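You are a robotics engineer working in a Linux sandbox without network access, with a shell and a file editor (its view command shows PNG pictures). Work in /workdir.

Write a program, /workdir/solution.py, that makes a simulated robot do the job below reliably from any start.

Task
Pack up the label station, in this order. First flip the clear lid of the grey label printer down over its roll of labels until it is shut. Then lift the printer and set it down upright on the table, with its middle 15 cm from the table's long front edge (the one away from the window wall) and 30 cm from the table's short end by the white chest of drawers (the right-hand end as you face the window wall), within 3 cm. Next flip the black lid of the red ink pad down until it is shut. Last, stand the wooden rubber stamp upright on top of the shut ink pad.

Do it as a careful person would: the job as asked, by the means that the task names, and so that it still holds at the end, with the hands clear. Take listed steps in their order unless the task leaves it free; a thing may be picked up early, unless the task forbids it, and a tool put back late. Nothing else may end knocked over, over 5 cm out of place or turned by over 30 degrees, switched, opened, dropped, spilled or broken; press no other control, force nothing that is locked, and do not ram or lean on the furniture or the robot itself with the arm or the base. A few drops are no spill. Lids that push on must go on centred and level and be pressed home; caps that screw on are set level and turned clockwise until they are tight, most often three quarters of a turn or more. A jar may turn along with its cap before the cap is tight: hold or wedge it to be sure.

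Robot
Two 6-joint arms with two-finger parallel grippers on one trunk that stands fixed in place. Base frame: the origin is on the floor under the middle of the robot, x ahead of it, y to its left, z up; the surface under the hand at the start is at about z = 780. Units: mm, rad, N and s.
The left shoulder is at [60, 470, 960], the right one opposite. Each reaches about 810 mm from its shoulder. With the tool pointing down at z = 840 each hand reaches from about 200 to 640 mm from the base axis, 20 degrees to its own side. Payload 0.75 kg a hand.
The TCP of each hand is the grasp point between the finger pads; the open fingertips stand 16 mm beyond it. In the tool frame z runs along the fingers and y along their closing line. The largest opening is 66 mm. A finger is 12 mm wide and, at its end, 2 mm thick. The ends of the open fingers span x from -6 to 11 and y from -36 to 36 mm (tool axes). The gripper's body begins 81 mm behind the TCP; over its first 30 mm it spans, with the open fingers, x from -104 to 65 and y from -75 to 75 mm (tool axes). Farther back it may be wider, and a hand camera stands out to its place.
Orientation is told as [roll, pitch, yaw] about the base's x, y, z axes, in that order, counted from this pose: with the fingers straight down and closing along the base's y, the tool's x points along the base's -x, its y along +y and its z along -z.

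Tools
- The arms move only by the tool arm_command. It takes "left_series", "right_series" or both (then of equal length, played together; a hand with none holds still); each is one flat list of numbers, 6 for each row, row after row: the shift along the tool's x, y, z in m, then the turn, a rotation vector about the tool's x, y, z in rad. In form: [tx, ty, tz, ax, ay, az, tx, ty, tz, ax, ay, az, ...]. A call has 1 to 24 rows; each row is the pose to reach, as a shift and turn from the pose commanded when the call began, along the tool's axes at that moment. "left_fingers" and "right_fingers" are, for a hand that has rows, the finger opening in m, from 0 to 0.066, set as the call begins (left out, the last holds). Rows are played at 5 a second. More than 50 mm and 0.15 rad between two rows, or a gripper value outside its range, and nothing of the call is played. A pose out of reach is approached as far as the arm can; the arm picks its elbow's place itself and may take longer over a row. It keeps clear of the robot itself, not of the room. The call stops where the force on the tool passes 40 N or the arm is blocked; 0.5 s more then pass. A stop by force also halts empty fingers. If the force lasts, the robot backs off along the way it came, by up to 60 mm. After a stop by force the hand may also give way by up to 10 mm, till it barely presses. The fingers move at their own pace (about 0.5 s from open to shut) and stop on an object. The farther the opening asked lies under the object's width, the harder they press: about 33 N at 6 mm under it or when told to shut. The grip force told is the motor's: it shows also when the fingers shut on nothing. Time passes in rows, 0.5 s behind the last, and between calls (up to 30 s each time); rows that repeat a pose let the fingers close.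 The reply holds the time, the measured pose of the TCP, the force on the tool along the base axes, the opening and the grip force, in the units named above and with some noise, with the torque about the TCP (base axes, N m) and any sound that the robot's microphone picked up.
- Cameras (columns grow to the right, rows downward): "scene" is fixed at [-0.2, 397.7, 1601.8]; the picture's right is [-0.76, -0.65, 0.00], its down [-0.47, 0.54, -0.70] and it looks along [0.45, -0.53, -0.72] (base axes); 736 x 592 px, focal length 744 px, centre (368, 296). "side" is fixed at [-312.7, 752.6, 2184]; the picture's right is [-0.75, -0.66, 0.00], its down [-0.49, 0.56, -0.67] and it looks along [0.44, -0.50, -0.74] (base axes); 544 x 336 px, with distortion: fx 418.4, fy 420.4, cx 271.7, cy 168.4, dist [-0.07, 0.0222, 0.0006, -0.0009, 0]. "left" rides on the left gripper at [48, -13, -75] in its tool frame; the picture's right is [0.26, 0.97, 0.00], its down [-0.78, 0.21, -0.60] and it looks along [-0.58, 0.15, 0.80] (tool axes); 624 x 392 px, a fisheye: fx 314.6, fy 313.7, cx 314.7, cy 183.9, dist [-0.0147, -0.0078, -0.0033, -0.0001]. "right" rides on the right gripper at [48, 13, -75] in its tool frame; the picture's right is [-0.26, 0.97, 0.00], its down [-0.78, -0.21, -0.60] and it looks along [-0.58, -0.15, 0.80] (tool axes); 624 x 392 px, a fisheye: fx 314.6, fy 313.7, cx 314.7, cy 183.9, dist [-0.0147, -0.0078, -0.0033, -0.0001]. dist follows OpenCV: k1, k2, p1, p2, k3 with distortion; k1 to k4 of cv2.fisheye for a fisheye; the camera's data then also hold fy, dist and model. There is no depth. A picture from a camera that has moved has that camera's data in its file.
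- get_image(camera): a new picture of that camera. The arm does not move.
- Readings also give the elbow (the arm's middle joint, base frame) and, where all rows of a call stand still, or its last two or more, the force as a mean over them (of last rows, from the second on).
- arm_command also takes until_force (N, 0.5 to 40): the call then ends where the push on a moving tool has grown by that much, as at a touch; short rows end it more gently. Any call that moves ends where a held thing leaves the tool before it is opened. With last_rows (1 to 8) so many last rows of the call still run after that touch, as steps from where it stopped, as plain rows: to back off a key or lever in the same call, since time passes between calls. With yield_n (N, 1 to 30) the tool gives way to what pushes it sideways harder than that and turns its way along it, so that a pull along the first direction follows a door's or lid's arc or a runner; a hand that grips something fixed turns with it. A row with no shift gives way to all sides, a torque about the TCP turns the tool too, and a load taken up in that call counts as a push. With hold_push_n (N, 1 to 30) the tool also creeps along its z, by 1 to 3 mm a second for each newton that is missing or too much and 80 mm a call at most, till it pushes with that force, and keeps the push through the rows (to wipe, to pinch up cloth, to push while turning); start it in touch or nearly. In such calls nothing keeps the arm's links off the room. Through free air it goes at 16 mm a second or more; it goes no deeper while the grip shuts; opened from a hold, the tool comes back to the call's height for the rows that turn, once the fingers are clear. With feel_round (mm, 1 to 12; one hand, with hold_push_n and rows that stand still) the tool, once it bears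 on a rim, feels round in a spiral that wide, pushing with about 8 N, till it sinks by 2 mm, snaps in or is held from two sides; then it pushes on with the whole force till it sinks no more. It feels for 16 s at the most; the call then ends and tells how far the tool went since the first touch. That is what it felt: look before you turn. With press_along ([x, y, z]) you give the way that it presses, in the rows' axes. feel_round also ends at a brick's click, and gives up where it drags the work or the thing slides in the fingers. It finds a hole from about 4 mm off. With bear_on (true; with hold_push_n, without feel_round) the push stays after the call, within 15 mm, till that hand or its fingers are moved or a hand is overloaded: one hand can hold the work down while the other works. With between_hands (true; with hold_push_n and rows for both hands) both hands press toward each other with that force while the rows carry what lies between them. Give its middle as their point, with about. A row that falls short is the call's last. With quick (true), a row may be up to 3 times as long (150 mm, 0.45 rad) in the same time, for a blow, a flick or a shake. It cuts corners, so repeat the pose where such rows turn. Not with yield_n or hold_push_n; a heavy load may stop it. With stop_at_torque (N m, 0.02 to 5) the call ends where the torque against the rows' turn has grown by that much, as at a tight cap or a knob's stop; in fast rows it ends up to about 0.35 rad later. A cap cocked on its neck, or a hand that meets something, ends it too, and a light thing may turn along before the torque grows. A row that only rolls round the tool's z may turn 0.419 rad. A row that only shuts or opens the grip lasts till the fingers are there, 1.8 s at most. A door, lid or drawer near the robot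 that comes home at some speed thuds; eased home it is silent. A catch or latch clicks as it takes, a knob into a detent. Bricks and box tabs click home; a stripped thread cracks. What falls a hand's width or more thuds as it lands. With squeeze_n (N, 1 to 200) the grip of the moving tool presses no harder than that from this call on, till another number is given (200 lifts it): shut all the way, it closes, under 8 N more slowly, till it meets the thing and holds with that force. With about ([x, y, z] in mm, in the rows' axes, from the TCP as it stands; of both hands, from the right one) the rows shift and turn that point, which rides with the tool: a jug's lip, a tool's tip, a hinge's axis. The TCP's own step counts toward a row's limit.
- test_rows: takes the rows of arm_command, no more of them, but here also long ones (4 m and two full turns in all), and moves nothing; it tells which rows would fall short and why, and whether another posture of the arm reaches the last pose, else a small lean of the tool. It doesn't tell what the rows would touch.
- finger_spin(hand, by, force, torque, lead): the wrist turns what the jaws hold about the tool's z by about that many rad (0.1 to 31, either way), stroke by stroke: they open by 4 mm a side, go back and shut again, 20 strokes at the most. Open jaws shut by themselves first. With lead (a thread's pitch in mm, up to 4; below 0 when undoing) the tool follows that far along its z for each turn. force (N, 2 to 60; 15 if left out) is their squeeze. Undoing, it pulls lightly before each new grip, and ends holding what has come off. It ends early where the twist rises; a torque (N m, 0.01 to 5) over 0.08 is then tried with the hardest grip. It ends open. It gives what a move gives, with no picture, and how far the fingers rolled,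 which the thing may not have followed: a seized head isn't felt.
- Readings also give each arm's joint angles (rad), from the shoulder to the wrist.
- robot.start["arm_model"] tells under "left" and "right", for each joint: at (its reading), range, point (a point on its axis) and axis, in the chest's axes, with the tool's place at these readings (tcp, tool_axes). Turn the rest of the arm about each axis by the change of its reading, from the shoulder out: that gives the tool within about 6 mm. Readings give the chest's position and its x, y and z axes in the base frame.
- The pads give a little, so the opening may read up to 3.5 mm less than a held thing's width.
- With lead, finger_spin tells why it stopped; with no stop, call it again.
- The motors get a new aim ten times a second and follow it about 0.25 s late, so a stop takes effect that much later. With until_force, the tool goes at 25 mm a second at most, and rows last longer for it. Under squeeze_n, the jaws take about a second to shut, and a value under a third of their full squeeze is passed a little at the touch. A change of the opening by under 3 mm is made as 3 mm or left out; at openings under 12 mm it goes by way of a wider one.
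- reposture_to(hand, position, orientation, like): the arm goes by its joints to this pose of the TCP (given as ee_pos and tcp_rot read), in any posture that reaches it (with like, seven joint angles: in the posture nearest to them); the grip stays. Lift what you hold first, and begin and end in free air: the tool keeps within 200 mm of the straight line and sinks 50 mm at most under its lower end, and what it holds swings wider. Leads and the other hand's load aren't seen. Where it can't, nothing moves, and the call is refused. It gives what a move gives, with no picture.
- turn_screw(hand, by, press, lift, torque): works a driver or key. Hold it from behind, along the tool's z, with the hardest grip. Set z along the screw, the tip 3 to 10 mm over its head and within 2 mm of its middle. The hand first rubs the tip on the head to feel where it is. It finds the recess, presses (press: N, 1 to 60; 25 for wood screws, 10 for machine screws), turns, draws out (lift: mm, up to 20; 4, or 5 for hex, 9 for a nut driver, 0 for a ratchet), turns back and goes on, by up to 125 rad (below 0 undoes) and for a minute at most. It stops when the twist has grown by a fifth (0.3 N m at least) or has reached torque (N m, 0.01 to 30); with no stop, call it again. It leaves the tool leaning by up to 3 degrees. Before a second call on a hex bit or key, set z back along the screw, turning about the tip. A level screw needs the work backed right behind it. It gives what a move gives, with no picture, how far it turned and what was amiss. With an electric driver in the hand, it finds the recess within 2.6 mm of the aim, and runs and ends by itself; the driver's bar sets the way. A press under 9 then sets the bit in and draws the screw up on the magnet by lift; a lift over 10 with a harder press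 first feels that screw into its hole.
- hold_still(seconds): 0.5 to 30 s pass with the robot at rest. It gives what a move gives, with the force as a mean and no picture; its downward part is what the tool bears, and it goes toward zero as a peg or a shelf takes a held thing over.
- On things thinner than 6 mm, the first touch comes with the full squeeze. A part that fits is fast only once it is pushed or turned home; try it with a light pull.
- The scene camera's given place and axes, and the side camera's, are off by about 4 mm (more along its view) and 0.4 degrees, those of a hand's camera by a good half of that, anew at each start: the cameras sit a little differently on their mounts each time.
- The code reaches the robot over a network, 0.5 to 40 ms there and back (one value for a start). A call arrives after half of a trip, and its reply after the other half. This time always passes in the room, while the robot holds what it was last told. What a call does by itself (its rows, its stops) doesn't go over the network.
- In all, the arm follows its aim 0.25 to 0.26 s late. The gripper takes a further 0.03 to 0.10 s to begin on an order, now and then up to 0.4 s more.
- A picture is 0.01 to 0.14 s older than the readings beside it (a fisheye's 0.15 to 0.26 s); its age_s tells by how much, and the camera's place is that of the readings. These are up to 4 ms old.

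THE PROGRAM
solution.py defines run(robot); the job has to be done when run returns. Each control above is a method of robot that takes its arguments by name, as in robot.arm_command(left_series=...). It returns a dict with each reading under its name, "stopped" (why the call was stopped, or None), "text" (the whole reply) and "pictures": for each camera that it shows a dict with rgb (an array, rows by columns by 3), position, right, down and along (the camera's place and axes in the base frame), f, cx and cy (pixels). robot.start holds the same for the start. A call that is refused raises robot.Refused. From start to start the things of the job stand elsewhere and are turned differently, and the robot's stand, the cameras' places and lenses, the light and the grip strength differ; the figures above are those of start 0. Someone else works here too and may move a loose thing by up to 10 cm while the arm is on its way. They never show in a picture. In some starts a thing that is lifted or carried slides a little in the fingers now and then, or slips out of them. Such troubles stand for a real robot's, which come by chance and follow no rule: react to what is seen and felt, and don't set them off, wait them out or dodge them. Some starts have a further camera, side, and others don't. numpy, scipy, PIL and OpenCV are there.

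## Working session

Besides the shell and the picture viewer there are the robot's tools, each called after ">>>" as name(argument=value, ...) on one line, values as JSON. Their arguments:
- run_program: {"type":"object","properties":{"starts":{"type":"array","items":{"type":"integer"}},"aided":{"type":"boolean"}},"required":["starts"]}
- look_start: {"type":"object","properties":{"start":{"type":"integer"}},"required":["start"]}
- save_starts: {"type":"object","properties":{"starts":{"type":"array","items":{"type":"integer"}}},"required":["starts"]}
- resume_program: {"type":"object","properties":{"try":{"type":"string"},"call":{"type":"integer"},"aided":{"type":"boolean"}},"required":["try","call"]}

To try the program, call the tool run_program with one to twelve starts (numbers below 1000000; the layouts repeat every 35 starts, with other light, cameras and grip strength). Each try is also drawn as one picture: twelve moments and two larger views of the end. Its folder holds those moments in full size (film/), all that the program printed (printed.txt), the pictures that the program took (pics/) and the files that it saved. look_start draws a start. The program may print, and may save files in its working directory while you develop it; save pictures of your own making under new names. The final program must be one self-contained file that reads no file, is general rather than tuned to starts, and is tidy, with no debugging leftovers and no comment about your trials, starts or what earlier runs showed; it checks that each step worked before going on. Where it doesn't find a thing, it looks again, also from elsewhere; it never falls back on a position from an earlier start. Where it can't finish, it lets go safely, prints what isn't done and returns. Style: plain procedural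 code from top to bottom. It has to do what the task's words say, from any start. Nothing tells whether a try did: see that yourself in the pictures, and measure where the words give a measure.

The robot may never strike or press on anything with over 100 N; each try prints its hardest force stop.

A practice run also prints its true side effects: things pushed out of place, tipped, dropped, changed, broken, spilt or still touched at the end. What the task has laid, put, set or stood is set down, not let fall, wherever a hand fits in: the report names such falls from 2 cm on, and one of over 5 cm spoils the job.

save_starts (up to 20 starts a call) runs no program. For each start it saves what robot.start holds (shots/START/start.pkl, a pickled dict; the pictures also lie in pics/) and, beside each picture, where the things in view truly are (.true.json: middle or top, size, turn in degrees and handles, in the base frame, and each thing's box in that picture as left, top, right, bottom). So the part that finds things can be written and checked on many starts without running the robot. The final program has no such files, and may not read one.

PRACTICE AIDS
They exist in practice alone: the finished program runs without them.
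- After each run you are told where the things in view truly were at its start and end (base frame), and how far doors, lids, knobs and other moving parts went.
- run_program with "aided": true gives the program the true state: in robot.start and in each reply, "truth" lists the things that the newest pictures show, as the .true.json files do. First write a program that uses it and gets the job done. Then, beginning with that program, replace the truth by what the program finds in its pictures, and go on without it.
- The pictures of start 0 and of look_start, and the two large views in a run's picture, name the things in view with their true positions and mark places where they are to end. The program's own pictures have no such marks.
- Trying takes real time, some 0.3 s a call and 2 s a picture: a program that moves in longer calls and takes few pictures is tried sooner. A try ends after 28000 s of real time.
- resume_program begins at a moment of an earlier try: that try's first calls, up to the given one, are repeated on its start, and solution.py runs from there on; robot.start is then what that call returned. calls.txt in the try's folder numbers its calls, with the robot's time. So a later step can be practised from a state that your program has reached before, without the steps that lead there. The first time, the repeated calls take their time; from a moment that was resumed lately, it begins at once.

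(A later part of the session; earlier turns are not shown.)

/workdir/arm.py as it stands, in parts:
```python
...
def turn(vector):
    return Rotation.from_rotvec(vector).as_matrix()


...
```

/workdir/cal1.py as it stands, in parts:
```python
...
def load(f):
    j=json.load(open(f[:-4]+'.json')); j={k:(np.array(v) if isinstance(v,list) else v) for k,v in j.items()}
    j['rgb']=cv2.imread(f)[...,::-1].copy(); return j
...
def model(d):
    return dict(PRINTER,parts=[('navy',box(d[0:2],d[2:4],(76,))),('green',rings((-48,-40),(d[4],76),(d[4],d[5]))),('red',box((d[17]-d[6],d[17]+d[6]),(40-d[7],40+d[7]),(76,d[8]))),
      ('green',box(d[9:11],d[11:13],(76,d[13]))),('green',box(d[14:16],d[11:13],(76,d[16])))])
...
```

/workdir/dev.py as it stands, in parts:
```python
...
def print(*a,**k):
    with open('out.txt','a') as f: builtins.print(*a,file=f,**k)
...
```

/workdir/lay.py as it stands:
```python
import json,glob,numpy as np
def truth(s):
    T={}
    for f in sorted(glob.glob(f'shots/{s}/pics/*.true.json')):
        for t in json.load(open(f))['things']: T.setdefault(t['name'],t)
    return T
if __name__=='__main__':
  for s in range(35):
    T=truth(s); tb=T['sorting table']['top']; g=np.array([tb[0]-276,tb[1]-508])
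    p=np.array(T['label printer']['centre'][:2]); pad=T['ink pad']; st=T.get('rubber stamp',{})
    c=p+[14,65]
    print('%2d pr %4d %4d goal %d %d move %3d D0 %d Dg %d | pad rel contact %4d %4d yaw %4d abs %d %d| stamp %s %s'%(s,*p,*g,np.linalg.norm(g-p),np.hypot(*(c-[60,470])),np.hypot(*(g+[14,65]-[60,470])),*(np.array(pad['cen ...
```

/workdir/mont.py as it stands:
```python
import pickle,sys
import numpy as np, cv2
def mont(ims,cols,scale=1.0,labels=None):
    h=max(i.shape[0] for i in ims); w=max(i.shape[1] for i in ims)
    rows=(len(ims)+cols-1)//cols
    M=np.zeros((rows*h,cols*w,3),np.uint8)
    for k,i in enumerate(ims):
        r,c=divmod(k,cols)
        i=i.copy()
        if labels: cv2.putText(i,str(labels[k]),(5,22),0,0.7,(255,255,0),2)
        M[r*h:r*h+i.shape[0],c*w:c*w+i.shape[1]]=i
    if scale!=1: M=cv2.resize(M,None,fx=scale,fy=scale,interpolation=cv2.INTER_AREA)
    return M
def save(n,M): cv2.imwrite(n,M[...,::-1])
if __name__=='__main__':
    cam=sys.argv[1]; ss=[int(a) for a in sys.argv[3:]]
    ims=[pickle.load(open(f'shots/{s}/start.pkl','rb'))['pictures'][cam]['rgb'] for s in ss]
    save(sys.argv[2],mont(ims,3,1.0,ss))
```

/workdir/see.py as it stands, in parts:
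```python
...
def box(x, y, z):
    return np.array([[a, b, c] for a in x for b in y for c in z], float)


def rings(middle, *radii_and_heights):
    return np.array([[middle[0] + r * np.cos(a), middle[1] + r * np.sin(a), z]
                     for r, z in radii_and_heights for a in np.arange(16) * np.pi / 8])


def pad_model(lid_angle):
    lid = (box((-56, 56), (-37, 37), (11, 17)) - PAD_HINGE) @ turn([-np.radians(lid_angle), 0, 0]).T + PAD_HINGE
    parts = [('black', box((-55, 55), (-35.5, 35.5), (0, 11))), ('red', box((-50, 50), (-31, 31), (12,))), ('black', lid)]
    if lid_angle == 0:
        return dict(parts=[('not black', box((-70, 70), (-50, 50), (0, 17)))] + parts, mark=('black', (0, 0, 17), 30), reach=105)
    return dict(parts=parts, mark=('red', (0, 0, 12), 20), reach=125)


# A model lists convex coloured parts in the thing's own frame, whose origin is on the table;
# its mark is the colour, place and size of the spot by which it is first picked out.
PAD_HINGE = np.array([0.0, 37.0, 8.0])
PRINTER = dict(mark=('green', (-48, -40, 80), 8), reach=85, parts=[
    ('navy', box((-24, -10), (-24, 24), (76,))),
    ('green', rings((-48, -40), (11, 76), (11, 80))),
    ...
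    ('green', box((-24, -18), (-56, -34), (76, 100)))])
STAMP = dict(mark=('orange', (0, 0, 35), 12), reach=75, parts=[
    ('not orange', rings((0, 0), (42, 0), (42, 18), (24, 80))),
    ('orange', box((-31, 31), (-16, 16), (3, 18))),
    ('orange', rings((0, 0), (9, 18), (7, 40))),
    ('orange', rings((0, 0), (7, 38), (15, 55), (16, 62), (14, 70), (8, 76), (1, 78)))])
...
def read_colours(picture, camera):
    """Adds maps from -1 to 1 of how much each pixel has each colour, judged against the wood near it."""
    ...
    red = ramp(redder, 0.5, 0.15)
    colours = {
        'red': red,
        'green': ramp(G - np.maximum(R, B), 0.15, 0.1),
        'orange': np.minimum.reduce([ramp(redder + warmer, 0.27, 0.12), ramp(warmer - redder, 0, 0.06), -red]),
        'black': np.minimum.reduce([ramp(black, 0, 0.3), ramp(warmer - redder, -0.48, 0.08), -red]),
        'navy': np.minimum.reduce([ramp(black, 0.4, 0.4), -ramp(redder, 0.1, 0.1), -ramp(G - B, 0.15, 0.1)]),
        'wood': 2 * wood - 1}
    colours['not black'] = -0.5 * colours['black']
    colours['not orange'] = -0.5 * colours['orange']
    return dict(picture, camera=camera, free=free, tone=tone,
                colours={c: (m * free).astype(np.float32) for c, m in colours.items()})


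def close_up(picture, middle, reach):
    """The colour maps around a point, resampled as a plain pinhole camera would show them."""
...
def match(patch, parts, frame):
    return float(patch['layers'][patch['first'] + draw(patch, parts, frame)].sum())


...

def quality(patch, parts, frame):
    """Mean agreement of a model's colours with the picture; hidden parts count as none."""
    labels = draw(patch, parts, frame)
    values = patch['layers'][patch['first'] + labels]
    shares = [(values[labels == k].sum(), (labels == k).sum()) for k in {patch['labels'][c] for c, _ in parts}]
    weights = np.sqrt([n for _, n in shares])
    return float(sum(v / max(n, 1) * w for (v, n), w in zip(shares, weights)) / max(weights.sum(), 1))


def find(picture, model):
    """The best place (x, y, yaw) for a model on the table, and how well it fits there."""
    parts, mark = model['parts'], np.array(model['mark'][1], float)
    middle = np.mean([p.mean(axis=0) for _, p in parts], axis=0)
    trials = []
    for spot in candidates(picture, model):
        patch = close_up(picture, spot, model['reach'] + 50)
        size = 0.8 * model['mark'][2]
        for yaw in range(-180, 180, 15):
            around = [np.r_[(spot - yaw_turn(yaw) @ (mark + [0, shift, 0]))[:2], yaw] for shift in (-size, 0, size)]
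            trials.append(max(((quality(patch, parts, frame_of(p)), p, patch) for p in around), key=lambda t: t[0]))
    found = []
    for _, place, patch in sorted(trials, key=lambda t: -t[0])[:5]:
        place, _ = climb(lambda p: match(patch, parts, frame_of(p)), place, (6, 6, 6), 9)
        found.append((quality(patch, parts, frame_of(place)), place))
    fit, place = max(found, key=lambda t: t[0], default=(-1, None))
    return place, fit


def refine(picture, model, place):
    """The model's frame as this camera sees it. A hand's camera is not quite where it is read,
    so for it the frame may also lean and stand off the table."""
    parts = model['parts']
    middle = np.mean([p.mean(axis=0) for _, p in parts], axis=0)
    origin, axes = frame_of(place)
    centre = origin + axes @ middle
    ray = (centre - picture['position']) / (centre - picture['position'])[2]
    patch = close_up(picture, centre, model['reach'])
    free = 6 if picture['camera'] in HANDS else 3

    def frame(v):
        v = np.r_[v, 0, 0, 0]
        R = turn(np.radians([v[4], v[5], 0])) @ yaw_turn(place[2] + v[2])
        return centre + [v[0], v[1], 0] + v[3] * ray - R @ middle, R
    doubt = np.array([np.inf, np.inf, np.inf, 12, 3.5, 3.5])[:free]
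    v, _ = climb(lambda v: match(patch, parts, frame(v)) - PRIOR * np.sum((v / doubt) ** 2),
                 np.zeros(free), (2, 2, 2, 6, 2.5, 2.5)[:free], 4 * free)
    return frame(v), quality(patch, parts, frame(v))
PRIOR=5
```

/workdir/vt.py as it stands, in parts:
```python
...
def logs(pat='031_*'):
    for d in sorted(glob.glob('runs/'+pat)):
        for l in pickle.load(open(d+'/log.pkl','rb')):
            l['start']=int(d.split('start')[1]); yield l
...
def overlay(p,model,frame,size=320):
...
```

View /workdir/v/a.png

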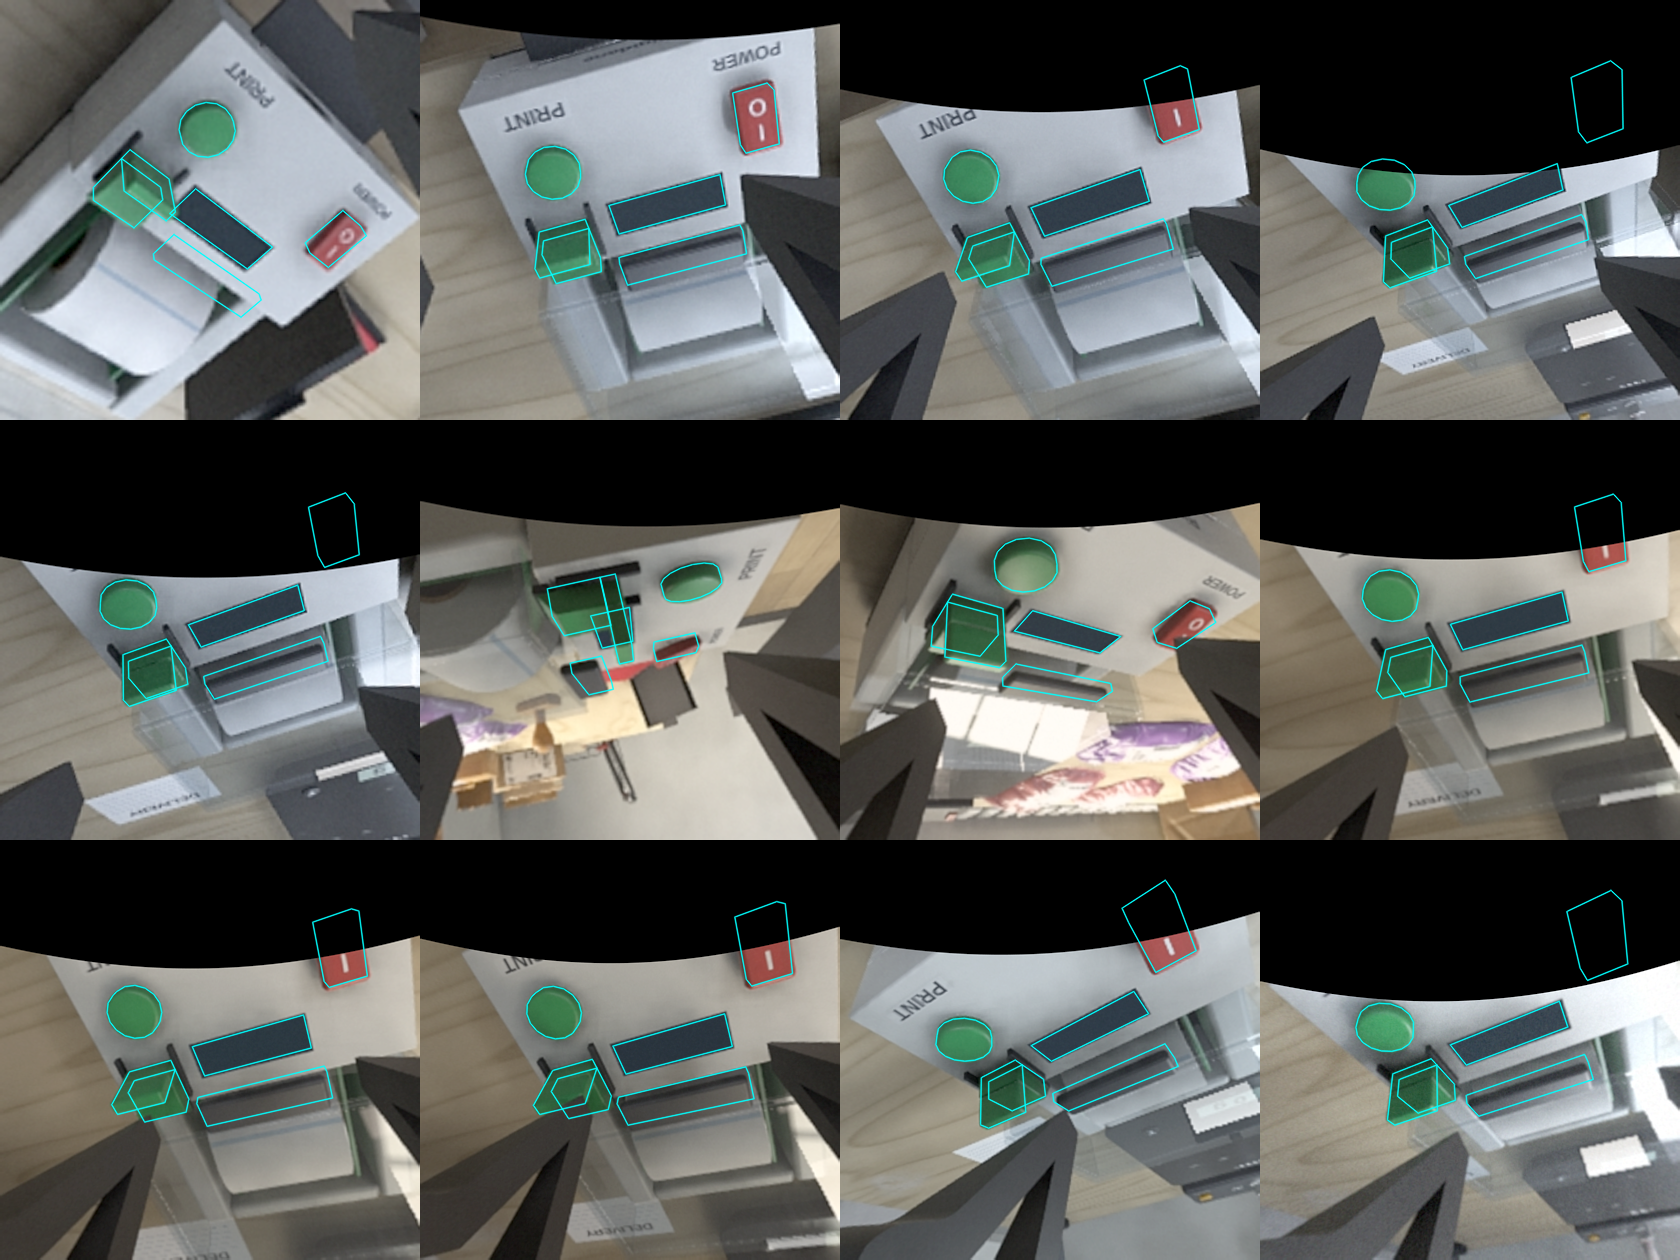

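```bash
cd /workdir; python3 - <<'P'
s=open('see.py').read()
a=s.index("    ('navy', box"); b=s.index("STAMP = ")
s=s[:a]+'''    ('navy', box((-25.5, -10), (-24, 23.5), (76,))),
    ('green', rings((-48, -40), (10.5, 76), (10.5, 80.5))),
    ('red', box((-58.5, -36.5), (33.5, 46.5), (76, 83.5))),
    ('green', box((-20, -0.5), (-56, -35.5), (76, 86))),
    ('green', box((-22, -17), (-56, -35.5), (76, 100)))])
'''+s[b:]
open('see.py','w').write(s)
P
cat > cal2.py <<'P'
exec(open('vt.py').read())
import sys
def padm(d,ang):
    lid=(box((-d[0],d[0]),d[1:3],d[3:5])-PAD_HINGE)@turn([-np.radians(ang),0,0]).T+PAD_HINGE
    parts=[('black',box((-d[5],d[5]),(-d[6],d[6]),(0,d[7]))),('red',box((-d[8],d[8]),(-d[9],d[9]),(d[10],))),('black',lid)]
    if ang==0: parts=pad_model(0)['parts'][:1]+parts
    return dict(pad_model(ang),parts=parts)
def stm(d,_):
    return dict(STAMP,parts=[STAMP['parts'][0],('orange',box((-d[0],d[0]),(-d[1],d[1]),d[2:4])),('orange',rings((0,0),(d[4],d[3]),(d[5],d[6]))),('orange',rings((0,0),(d[5],d[6]),(d[7],55),(d[8],62),(d[9],70),(d[10],76),(1,78)))])
if sys.argv[1]=='pad':
    d=np.array([56,-37,37,11,17,55,35.5,11,50,31,12.]); M=padm; fixed=(5,)
    items=[(read_colours(l['pic'],l['hand']),0 if l['tag'][:4] in('pads','end') else 100.3) for l in logs() if l['tag'].startswith(('pad','end')) and l['hand']!='side']
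else:
    d=np.array([31,16,3,18,9,7,38,15,16,14,8.]); M=stm; fixed=(0,)
    items=[(read_colours(l['pic'],l['hand']),0) for l in logs() if l['tag'].startswith('stamp')]
for s in (0,2,4,7,9,11,13,14,18,22,23,25,31,36,39):
    items.append((read_colours(pickle.load(open(f'shots/{s}/start.pkl','rb'))['pictures']['scene'],'scene'),100.3))
places=[find(p,M(d,a))[0] for p,a in items]
for it in range(4):
    fr=[refine(p,M(d,a),pl) for (p,a),pl in zip(items,places)]
    pa=[close_up(p,f[0][0]+[0,0,30],M(d,a)['reach']) for (p,a),f in zip(items,fr)]
    tot=lambda d:sum(match(x,M(d,a)['parts'],f[0]) for x,f,(p,a) in zip(pa,fr,items))
    for rep in range(2):
      for i in range(len(d)):
        if i in fixed: continue
        c=[d+np.eye(len(d))[i]*s for s in(-2,-1,-0.5,0,0.5,1,2)]; d=c[int(np.argmax([tot(x) for x in c]))]
    print(it,np.mean([f[1] for f in fr]),tot(d),d.tolist())
save('v/%s.png'%sys.argv[1],mont([overlay(p,M(d,a),f[0],260) for (p,a),f in list(zip(items,fr))[:28 if M is padm else 14]],7))
P
(OMP_NUM_THREADS=1 python3 cal2.py pad > v/o1.txt & OMP_NUM_THREADS=1 python3 cal2.py stamp > v/o2.txt; wait); cat v/o1.txt v/o2.txt; python3 -c "
import cv2,numpy as np
cv2.imwrite('v/a.png',np.vstack([cv2.imread('v/pad.png'),cv2.imread('v/stamp.png')]))"
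```

```text
0 0.655134770304441 123507.52307128906 [54.5, -36.0, 37.5, 10.0, 16.0, 55.0, 33.5, 7.0, 50.5, 31.5, 11.5]
1 0.7052538508064483 123413.08166503906 [53.5, -35.0, 37.0, 9.5, 15.5, 55.0, 33.0, 3.0, 50.0, 31.0, 11.0]
2 0.722494409593111 122023.30554199219 [53.0, -34.5, 37.0, 9.0, 15.0, 55.0, 33.0, 2.5, 50.0, 31.0, 10.5]
3 0.7310134018989011 122798.35827636719 [52.5, -34.0, 37.0, 8.5, 15.0, 55.0, 33.0, 1.0, 50.0, 30.5, 10.0]
0 0.5635517795345214 99275.94409179688 [31.0, 14.0, 4.0, 15.0, 7.5, 7.0, 39.5, 14.0, 15.0, 13.0, 5.5]
1 0.5359724673918497 92602.90966796875 [31.0, 13.0, 3.5, 15.5, 7.0, 7.0, 39.0, 14.0, 14.5, 11.0, 6.5]
2 0.5208552181751461 89925.18115234375 [31.0, 12.5, 3.0, 16.0, 6.0, 7.0, 38.0, 14.0, 13.5, 10.0, 6.0]
3 0.5200139382051135 89663.10009765625 [31.0, 12.5, 3.0, 15.0, 6.5, 7.0, 36.0, 13.5, 12.5, 9.0, 6.0]
```

View /workdir/v/a.png

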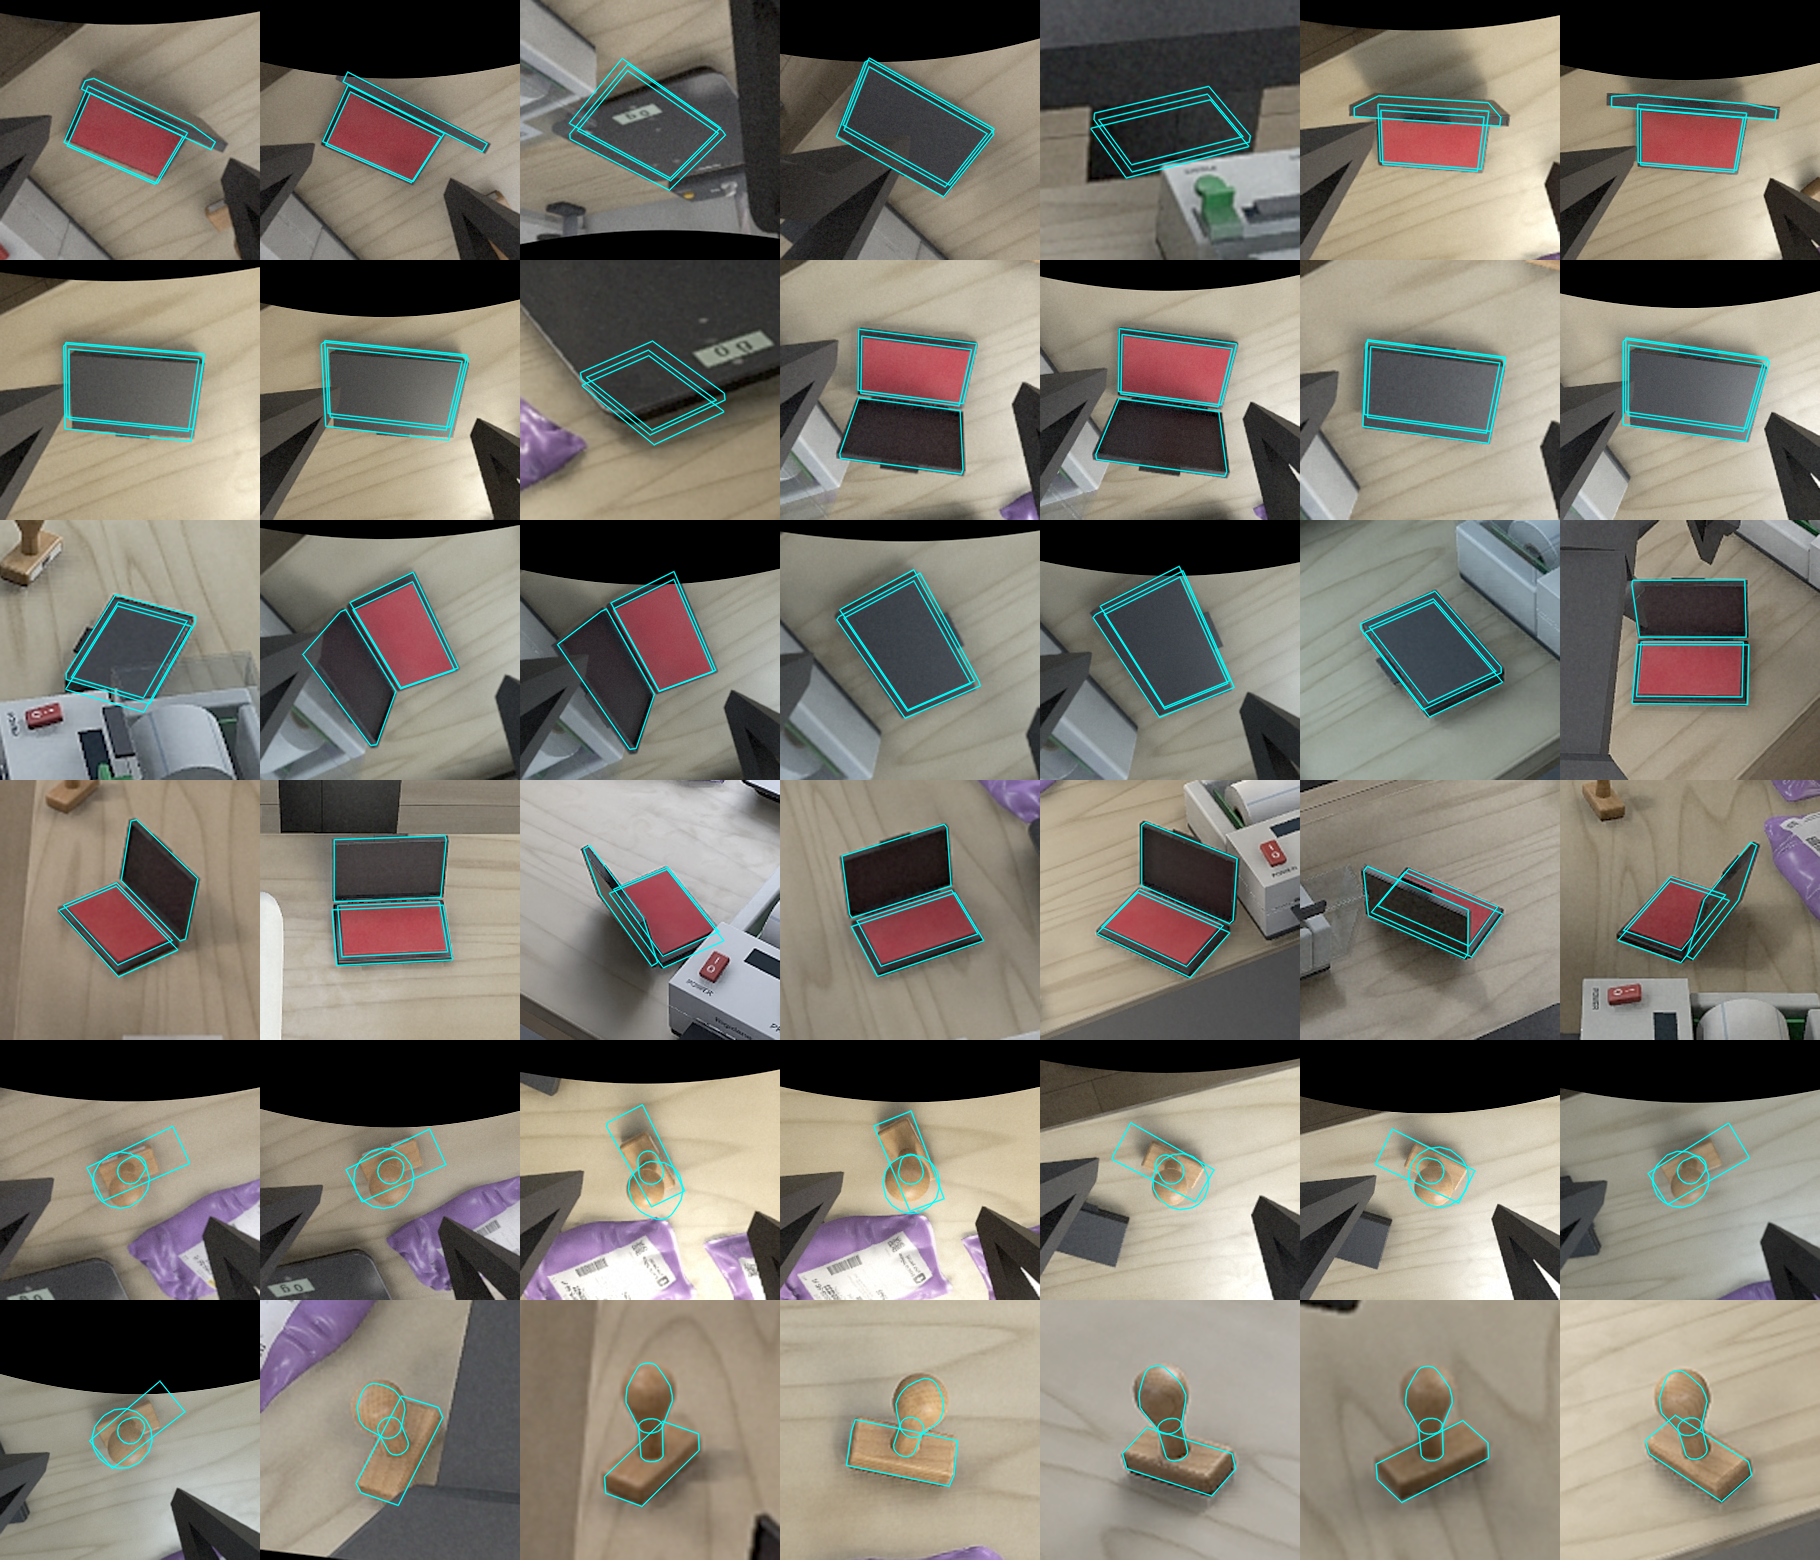

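```bash
cd /workdir; python3 - <<'P'
s=open('see.py').read()
a=s.index('def pad_model'); b=s.index('# A model lists')
s=s[:a]+'''def pad_model(lid_angle):
    lid = (box((-54, 54), (-35.5, 37), (9.5, 15.5)) - PAD_HINGE) @ turn([-np.radians(lid_angle), 0, 0]).T + PAD_HINGE
    parts = [('black', box((-54, 54), (-34, 34), (1, 8))), ('red', box((-50, 50), (-31, 31), (11,))), ('black', lid)]
    if lid_angle == 0:
        return dict(parts=parts[::2], mark=('black', (0, 0, 15), 30), reach=105,
                    around=[('not black', box((-72, 72), (-52, 52), (0, 15)))])
    return dict(parts=parts, mark=('red', (0, 0, 11), 20), reach=125, around=[])


'''+s[b:]
s=s.replace("reach=85, parts=[","reach=85, around=[], parts=[")
s=s.replace("""reach=75, parts=[
    ('not orange', rings((0, 0), (42, 0), (42, 18), (24, 80))),
""","""reach=75,
             around=[('not orange', rings((0, 0), (42, 0), (42, 18), (24, 80)))], parts=[
""")
s=s.replace("-0.5 * colours","-colours")
s=s.replace('''def quality(patch, parts, frame):
    """Mean agreement of a model's colours with the picture; hidden parts count as none."""
''','''def quality(patch, model, frame):
    """Mean agreement of a model's colours with the picture; hidden parts count as none."""
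    parts = model['around'] + model['parts']
''')
s=s.replace("quality(patch, parts, frame_of","quality(patch, model, frame_of").replace("quality(patch, parts, frame(v))","quality(patch, model, frame(v))")
s=s.replace("""    middle = np.mean([p.mean(axis=0) for _, p in parts], axis=0)
    trials = []""","    trials = []")
open('see.py','w').write(s)
s=open('cal2.py').read().replace("[STAMP['parts'][0],(","[(").replace("    if ang==0: parts=pad_model(0)['parts'][:1]+parts\n","")
open('cal2.py','w').write(s)
P
python3 cal2.py stamp; python3 ev2.py '031_*' pad
```

```text
0 0.8686241135530461 55184.205322265625 [31.0, 14.5, 4.0, 15.0, 7.5, 6.5, 38.0, 14.0, 15.5, 13.5, 4.0]
1 0.9149911021815345 55808.01013183594 [31.0, 14.0, 4.0, 15.0, 8.0, 6.5, 37.5, 14.0, 15.5, 13.5, 4.5]
2 0.9186150098368593 55732.84851074219 [31.0, 14.0, 4.0, 14.5, 8.0, 6.5, 37.0, 14.0, 15.5, 13.5, 0.5]
3 0.9181900969984576 55561.376953125 [31.0, 14.0, 4.5, 14.5, 8.5, 6.5, 37.0, 14.0, 15.5, 13.5, -3.5]
 1 pad far        q 0.37 0.52 tip err   -0   -6   15 | cam err    1   -9   16 | rot   1.3   0.9   0.8 | in tool  -0.2   1.6  -0.8
 1 pad near       q 0.65 0.90 tip err   -5   -5    6 | cam err   -9   -3    3 | rot  -1.3  -2.6   0.4 | in tool  -1.0  -2.7  -0.4
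 1 padshut far    q 0.78 0.83 tip err   -8   -5    5 | cam err  -14   -3    1 | rot  -1.8  -3.5   0.7 | in tool  -1.4  -3.7  -0.6
 1 padshut near   q 0.71 0.76 tip err   -5   -4    4 | cam err   -9   -1    0 | rot  -2.3  -2.8   0.6 | in tool  -0.6  -3.6  -0.5
12 pad far        q 0.46 0.56 tip err   -3    4    9 | cam err   -6    0    8 | rot  -0.0  -1.1   4.3 | in tool  -0.8  -0.9  -4.3
12 pad near       q 0.76 0.89 tip err   -2    0    7 | cam err   -6   -4    6 | rot   0.4  -1.2   4.4 | in tool  -1.3  -0.7  -4.4
12 padshut far    q 0.86 0.87 tip err    5   -1    2 | cam err    3   -5    2 | rot   0.6  -0.7   4.1 | in tool  -1.0  -0.2  -4.1
12 padshut near   q 0.77 0.78 tip err    1   -4    2 | cam err   -4  -13    1 | rot   2.6  -2.1   5.4 | in tool  -3.5   0.1  -5.3
16 pad far        q 0.87 0.94 tip err   -1    2    8 | cam err    4    4   10 | rot  -0.7   3.0  -0.3 | in tool   2.4   2.0   0.3
16 pad near       q 0.85 0.95 tip err   -1    2    6 | cam err    3    2    9 | rot  -0.1   3.0   0.2 | in tool   1.9   2.3  -0.2
16 padshut far    q 0.92 0.93 tip err    1    3    3 | cam err    5    5    5 | rot  -1.2   2.6  -0.4 | in tool   2.6   1.3   0.3
16 padshut near   q 0.82 0.84 tip err   -2    4    4 | cam err    0    5    5 | rot  -1.0   1.6  -0.1 | in tool   1.8   0.6   0.0
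31 pad far        q 0.74 0.86 tip err   -8  -12    0 | cam err  -14   -7   -4 | rot  -4.1  -2.9   1.8 | in tool   0.3  -5.0  -1.8
31 pad near       q 0.65 0.76 tip err   -6  -12    3 | cam err  -11   -7   -1 | rot  -4.0  -2.3   1.5 | in tool   0.7  -4.6  -1.5
31 padshut far    q 0.88 0.94 tip err    4  -10   11 | cam err    5   -5    9 | rot  -3.8   1.0   1.0 | in tool   3.1  -2.3  -1.2
31 padshut near   q 0.75 0.82 tip err   -2   -9    5 | cam err   -2   -2    2 | rot  -5.3   0.2   1.0 | in tool   3.4  -3.9  -1.2
```

View /workdir/v/stamp.png

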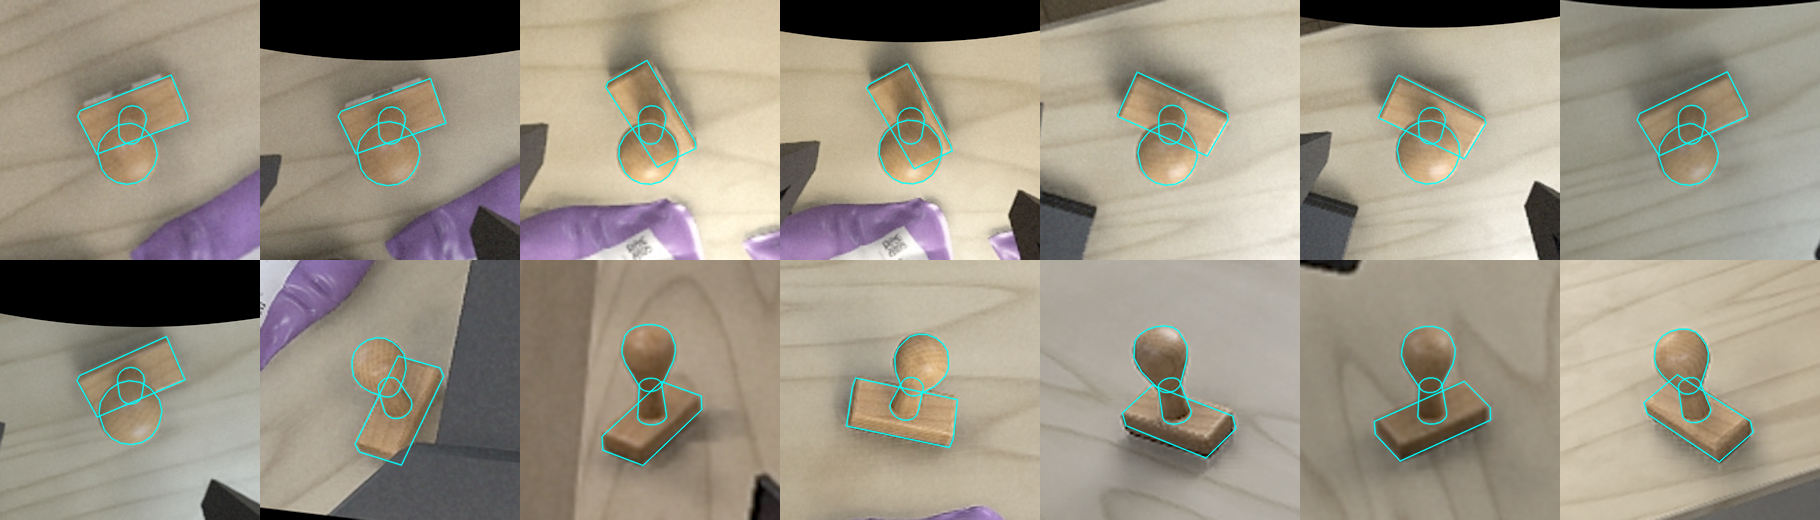

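```bash
cd /workdir; ls; cat mk2.sh; cat arm.py
```

```text
an.py
an2.py
an3.py
arm.py
cal1.py
cal2.py
carry.py
crop.py
ctl.py
dbg.py
dev.py
e1.py
e10.py
e11.py
e12.py
e13.py
e2.py
e3.py
e4.py
e5.py
e6.py
e7.py
e8.py
e9.py
ev1.py
ev2.py
kin.py
lay.py
lid.py
mk.sh
mk2.sh
mont.py
o.sh
pics
plot.py
pm.py
pm2.py
runs
see.py
shots
solution.py
start0
t1.py
t2.py
t3.py
t4.py
t5.py
t6.py
tab.py
v
vt.py
#!/bin/bash
python3 - "$@" <<'P'
import pickle,sys
m=pickle.load(open('/workdir/shots/0/start.pkl','rb'))['arm_model']
s='MODEL=%r\n'%pickle.dumps(m)+open('/workdir/dbg.py').read()+open('/workdir/arm.py').read()
for f in sys.argv[1:]: s+=open(f).read()
open('/workdir/solution.py','w').write(s)
P
import numpy as np
import cv2
from scipy.spatial.transform import Rotation

HANDS = ('left', 'right')
TABLE_Z = 780.0
UP = np.array([0.0, 0.0, 1.0])

# ---------------------------------------------------------------- arm kinematics

JOINTS = [0, 1, 3, 4, 5, 6]
TOOL_DOWN = np.diag([-1.0, 1.0, -1.0])
TIP = 16.0
STIFFNESS = np.array([150.0, 140.0, 240.0, 75.0, 80.0, 60.0])
STATE = {}


def turn(vector):
    return Rotation.from_rotvec(vector).as_matrix()


def turn_between(a, b):
    return Rotation.from_matrix(b @ a.T).as_rotvec()


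def yaw_turn(degrees):
    return turn([0, 0, np.radians(degrees)])


def heading(degrees):
    return yaw_turn(degrees)[:, 0]


def azimuth(v):
    return np.degrees(np.arctan2(v[1], v[0]))


def unit(v):
    return v / np.linalg.norm(v)


def aim(az, pitch, closing=None):
    """Tool axes: fingers toward az and pitched down; seen from above they close along `closing`."""
    z = heading(az) * np.cos(np.radians(pitch)) - UP * np.sin(np.radians(pitch))
    y = heading(az + 90)
    if closing is not None:
        c = heading(closing)
        c = unit(c - UP * (c @ z) / z[2])
        y = c if c @ y > 0 else -c
    return np.c_[np.cross(y, z), y, z]


def forward(hand, q):
    """Fingertip point, tool axes, Jacobian at the fingertips and a point on each joint's axis."""
    m = STATE['model'][hand]
    R, t = np.eye(3), STATE['chest']
    points, axes = [], []
    for i, angle in zip(JOINTS, q):
        a, p = unit(np.array(m['axis'][i])), np.array(m['point'][i])
        points.append(R @ p + t)
        axes.append(R @ a)
        step = turn(a * (angle - m['at'][i]))
        t = t + R @ (p - step @ p)
        R = R @ step
    tool = R @ np.array(m['tool_axes']).T
    u, _, vt = np.linalg.svd(tool)
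    tool = u @ vt
    tip = R @ np.array(m['tcp']) + t + TIP * tool[:, 2]
    points, axes = np.array(points), np.array(axes)
    return tip, tool, np.vstack([np.cross(axes, tip - points).T / 1000, axes.T]), points


def inverse(hand, tip, tool, q):
    """Joint angles near q for a pose, and how many mm they miss it by."""
    low, high = np.array(STATE['model'][hand]['range'])[JOINTS].T
    weight = np.array([1, 1, 1, 0.3, 0.3, 0.3])
    for _ in range(80):
        p, R, J, _ = forward(hand, q)
        miss = np.r_[(tip - p) / 1000, turn_between(R, tool)] * weight
        if np.abs(miss).max() < 2e-5:
            break
        J = J * weight[:, None]
        d = np.linalg.solve(J.T @ J + 1e-5 * np.eye(6), J.T @ miss)
        q = np.clip(q + d * min(1, 0.2 / np.abs(d).max()), low, high)
    return q, 1000 * np.linalg.norm(miss)


def shoulder(hand):
    return np.array(STATE['model'][hand]['point'][1]) + STATE['chest']


def stretch(hand, tip, tool):
    """Distance from the shoulder to the wrist."""
    return np.linalg.norm(tip - 216 * tool[:, 2] - shoulder(hand))


def posture(hand, tip, tool):
    """The elbow-up joint angles for a pose that keep the wrist farthest from its limits."""
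    out = tip - 216 * tool[:, 2] - shoulder(hand)
    _, _, J, points = forward(hand, np.array([0, 0.6, 1.3, 0, 1.0, 0]))
    waist = np.radians(azimuth(out) - azimuth(points[4] - shoulder(hand))) * np.sign(J[5, 0])
    tries = [inverse(hand, tip, tool, np.array([waist, 0.6, 1.3, roll, 1.0, spin]))
             for roll in (-1.0, 1.0) for spin in (-1.8, 0.0, 1.8)]
    return min(tries, key=lambda t: t[1] + abs(t[0][3]) + 0.3 * abs(t[0][5]) + 5 * (t[0][4] < 0))


# ---------------------------------------------------------------- moving the soft arms

def note(reply):
    if 'time' in reply:
        STATE['reading'] = reply
    if 'truth' in reply:  # DEV
        for t in reply['truth']: STATE.setdefault('T', {})[t['name']] = t  # DEV
    return reply


def joints(hand):
    return np.array(STATE['reading'][hand + '_joint angles'])[JOINTS]


def measured(hand):
    r = STATE['reading']
    tool = Rotation.from_euler('xyz', r[hand + '_tcp_rot']).as_matrix() @ TOOL_DOWN
    return np.array(r[hand + '_ee_pos']) + TIP * tool[:, 2], tool


def planned(hand):
    return forward(hand, STATE[hand]['q'])[:2]


def lag(hand):
    """How far each joint stands from its command, which measures the torque on it."""
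    q = joints(hand)
    return q - inverse(hand, *STATE[hand]['command'], q)[0]


def restart_plan(hand, command):
    STATE[hand] = dict(command=command, q=joints(hand), way=np.zeros(6), load=np.zeros(3), trim=np.zeros(6))


def between(a, b, step, swing=0.13):
    """Poses from a (left out) to b, at most step mm and swing rad apart."""
    w = turn_between(a[1], b[1])
    n = max(1, int(np.ceil(max(np.linalg.norm(b[0] - a[0]) / step, np.linalg.norm(w) / swing))))
    return [(a[0] + (b[0] - a[0]) * k / n, turn(w * k / n) @ a[1]) for k in range(1, n + 1)]


def play(rows, fingers=None, **options):
    """Send commanded fingertip poses for one or both hands; returns why they were stopped, if so."""
    count = max(len(r) for r in rows.values())
    rows = {h: r + r[-1:] * (count - len(r)) for h, r in rows.items()}
    STATE['heard'] = ''
    for first in range(0, count, 24):
        call = dict(options)
        for h, r in rows.items():
            p, R = STATE[h]['command']
            tcp = p - TIP * R[:, 2]
            call[h + '_series'] = [float(v) for t, T in r[first:first + 24] for v in np.r_[
                R.T @ (t - TIP * T[:, 2] - tcp) / 1000, Rotation.from_matrix(R.T @ T).as_rotvec()]]
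            if fingers and h in fingers:
                call[h + '_fingers'] = fingers[h] / 1000
        reply = note(STATE['robot'].arm_command(**call))
        STATE['heard'] += ' '.join(line for line in reply['text'].split('\n') if line.startswith('heard'))
        dev_reply(reply)  # DEV
        if reply['stopped'] or 'out of reach' in reply['text']:
            for h in rows:
                restart_plan(h, measured(h))
            return reply['stopped'] or 'out of reach'
        for h, r in rows.items():
            STATE[h]['command'] = r[first:first + 24][-1]
    return None


def command_for(hand, q, load, way):
    """The pose to command so that the joints come to rest at q despite sag, load and friction."""
    _, tool, J, points = forward(hand, q)
    lever = np.linalg.norm((points[4] + 100 * tool[:, 2] - points[0])[:2])
    sag = np.array([0, 5.8e-5 * lever - 0.005, 0.0058, 0, 0, 0])
    friction = np.array([0.001, 3.7e-5 * lever, 0.0072, 0.002, 0.003, 0.003])
    return forward(hand, q - J[:3].T @ load / STIFFNESS - sag + friction * way - STATE[hand]['trim'])[:2]


def plan_rows(hand, poses, load, step, by_turns):
    arm = STATE[hand]
    line = [planned(hand)]
    for pose in poses:
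        line += between(line[-1], pose, step)
    commands, first_load = [], arm['load']
    for k, pose in enumerate(line[1:], 1):
        before, q = arm['q'], inverse(hand, *pose, arm['q'])[0]
        way = np.clip(arm['way'] + (q - before) / 0.001, -1, 1)
        arm.update(q=q, way=way, load=first_load + (load - first_load) * k / (len(line) - 1))
        if by_turns:
            # Near full stretch the friction of shoulder and elbow together reads as a large
            # force, so the two are driven one after the other.
            half = np.where(np.arange(6) == 1, before, q)
            elbow_way, shoulder_way = way.copy(), way.copy()
            if way[1] * way[2] < 0:
                elbow_way[1], shoulder_way[2] = 0.2 * way[2], 0.6 * way[1]
            commands += [command_for(hand, half, arm['load'], elbow_way)] * 2
            commands += [command_for(hand, q, arm['load'], shoulder_way)] * 2
        else:
            commands.append(command_for(hand, q, arm['load'], way))
    rows = [arm['command']]
    for c in commands:
        rows += between(rows[-1], c, 45, 0.145)
    return rows[1:]


def move(paths, step=40, loads=None, fingers=None, hold=0, by_turns=False, **options):
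    """Take the fingertips through lists of poses; loads are the forces expected on the hands."""
    rows = {h: plan_rows(h, poses, np.array((loads or {}).get(h, (0, 0, 0)), float), step, by_turns)
            for h, poses in paths.items()}
    return play({h: r + r[-1:] * hold for h, r in rows.items()}, fingers, **options)


def correct(hand, miss, gain):
    """Learn from how far the fingertips stopped short of their plan."""
    _, tool, J, _ = forward(hand, joints(hand))
    J = J * np.array([1, 1, 1, 0.15, 0.15, 0.15])[:, None]
    miss = np.r_[miss / 1000, 0.15 * turn_between(tool, planned(hand)[1])]
    STATE[hand]['trim'] -= gain * np.linalg.solve(J.T @ J + 1e-4 * np.eye(6), J.T @ miss)


def shortfall(hand):
    return planned(hand)[0] - measured(hand)[0]


def swing_to(hand, tip, tool):
    """A move by the joints through free air, into a posture of our choice."""
    q = posture(hand, tip, tool)[0]
    like = np.zeros(7)
    like[JOINTS] = q
    note(STATE['robot'].reposture_to(
        hand=hand, position=(tip - TIP * tool[:, 2]).tolist(), like=like.tolist(),
        orientation=Rotation.from_matrix(tool @ TOOL_DOWN).as_euler('xyz').tolist()))
    restart_plan(hand, (tip, tool))


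def begin(robot):
    STATE.update(robot=robot, reading=robot.start)
    STATE.update(model=robot.start.get('arm_model') or pickle.loads(MODEL), chest=np.array([0, 0, 960.0]))  # DEV
    note(robot.start)
    for h in HANDS:
        restart_plan(h, measured(h))
```

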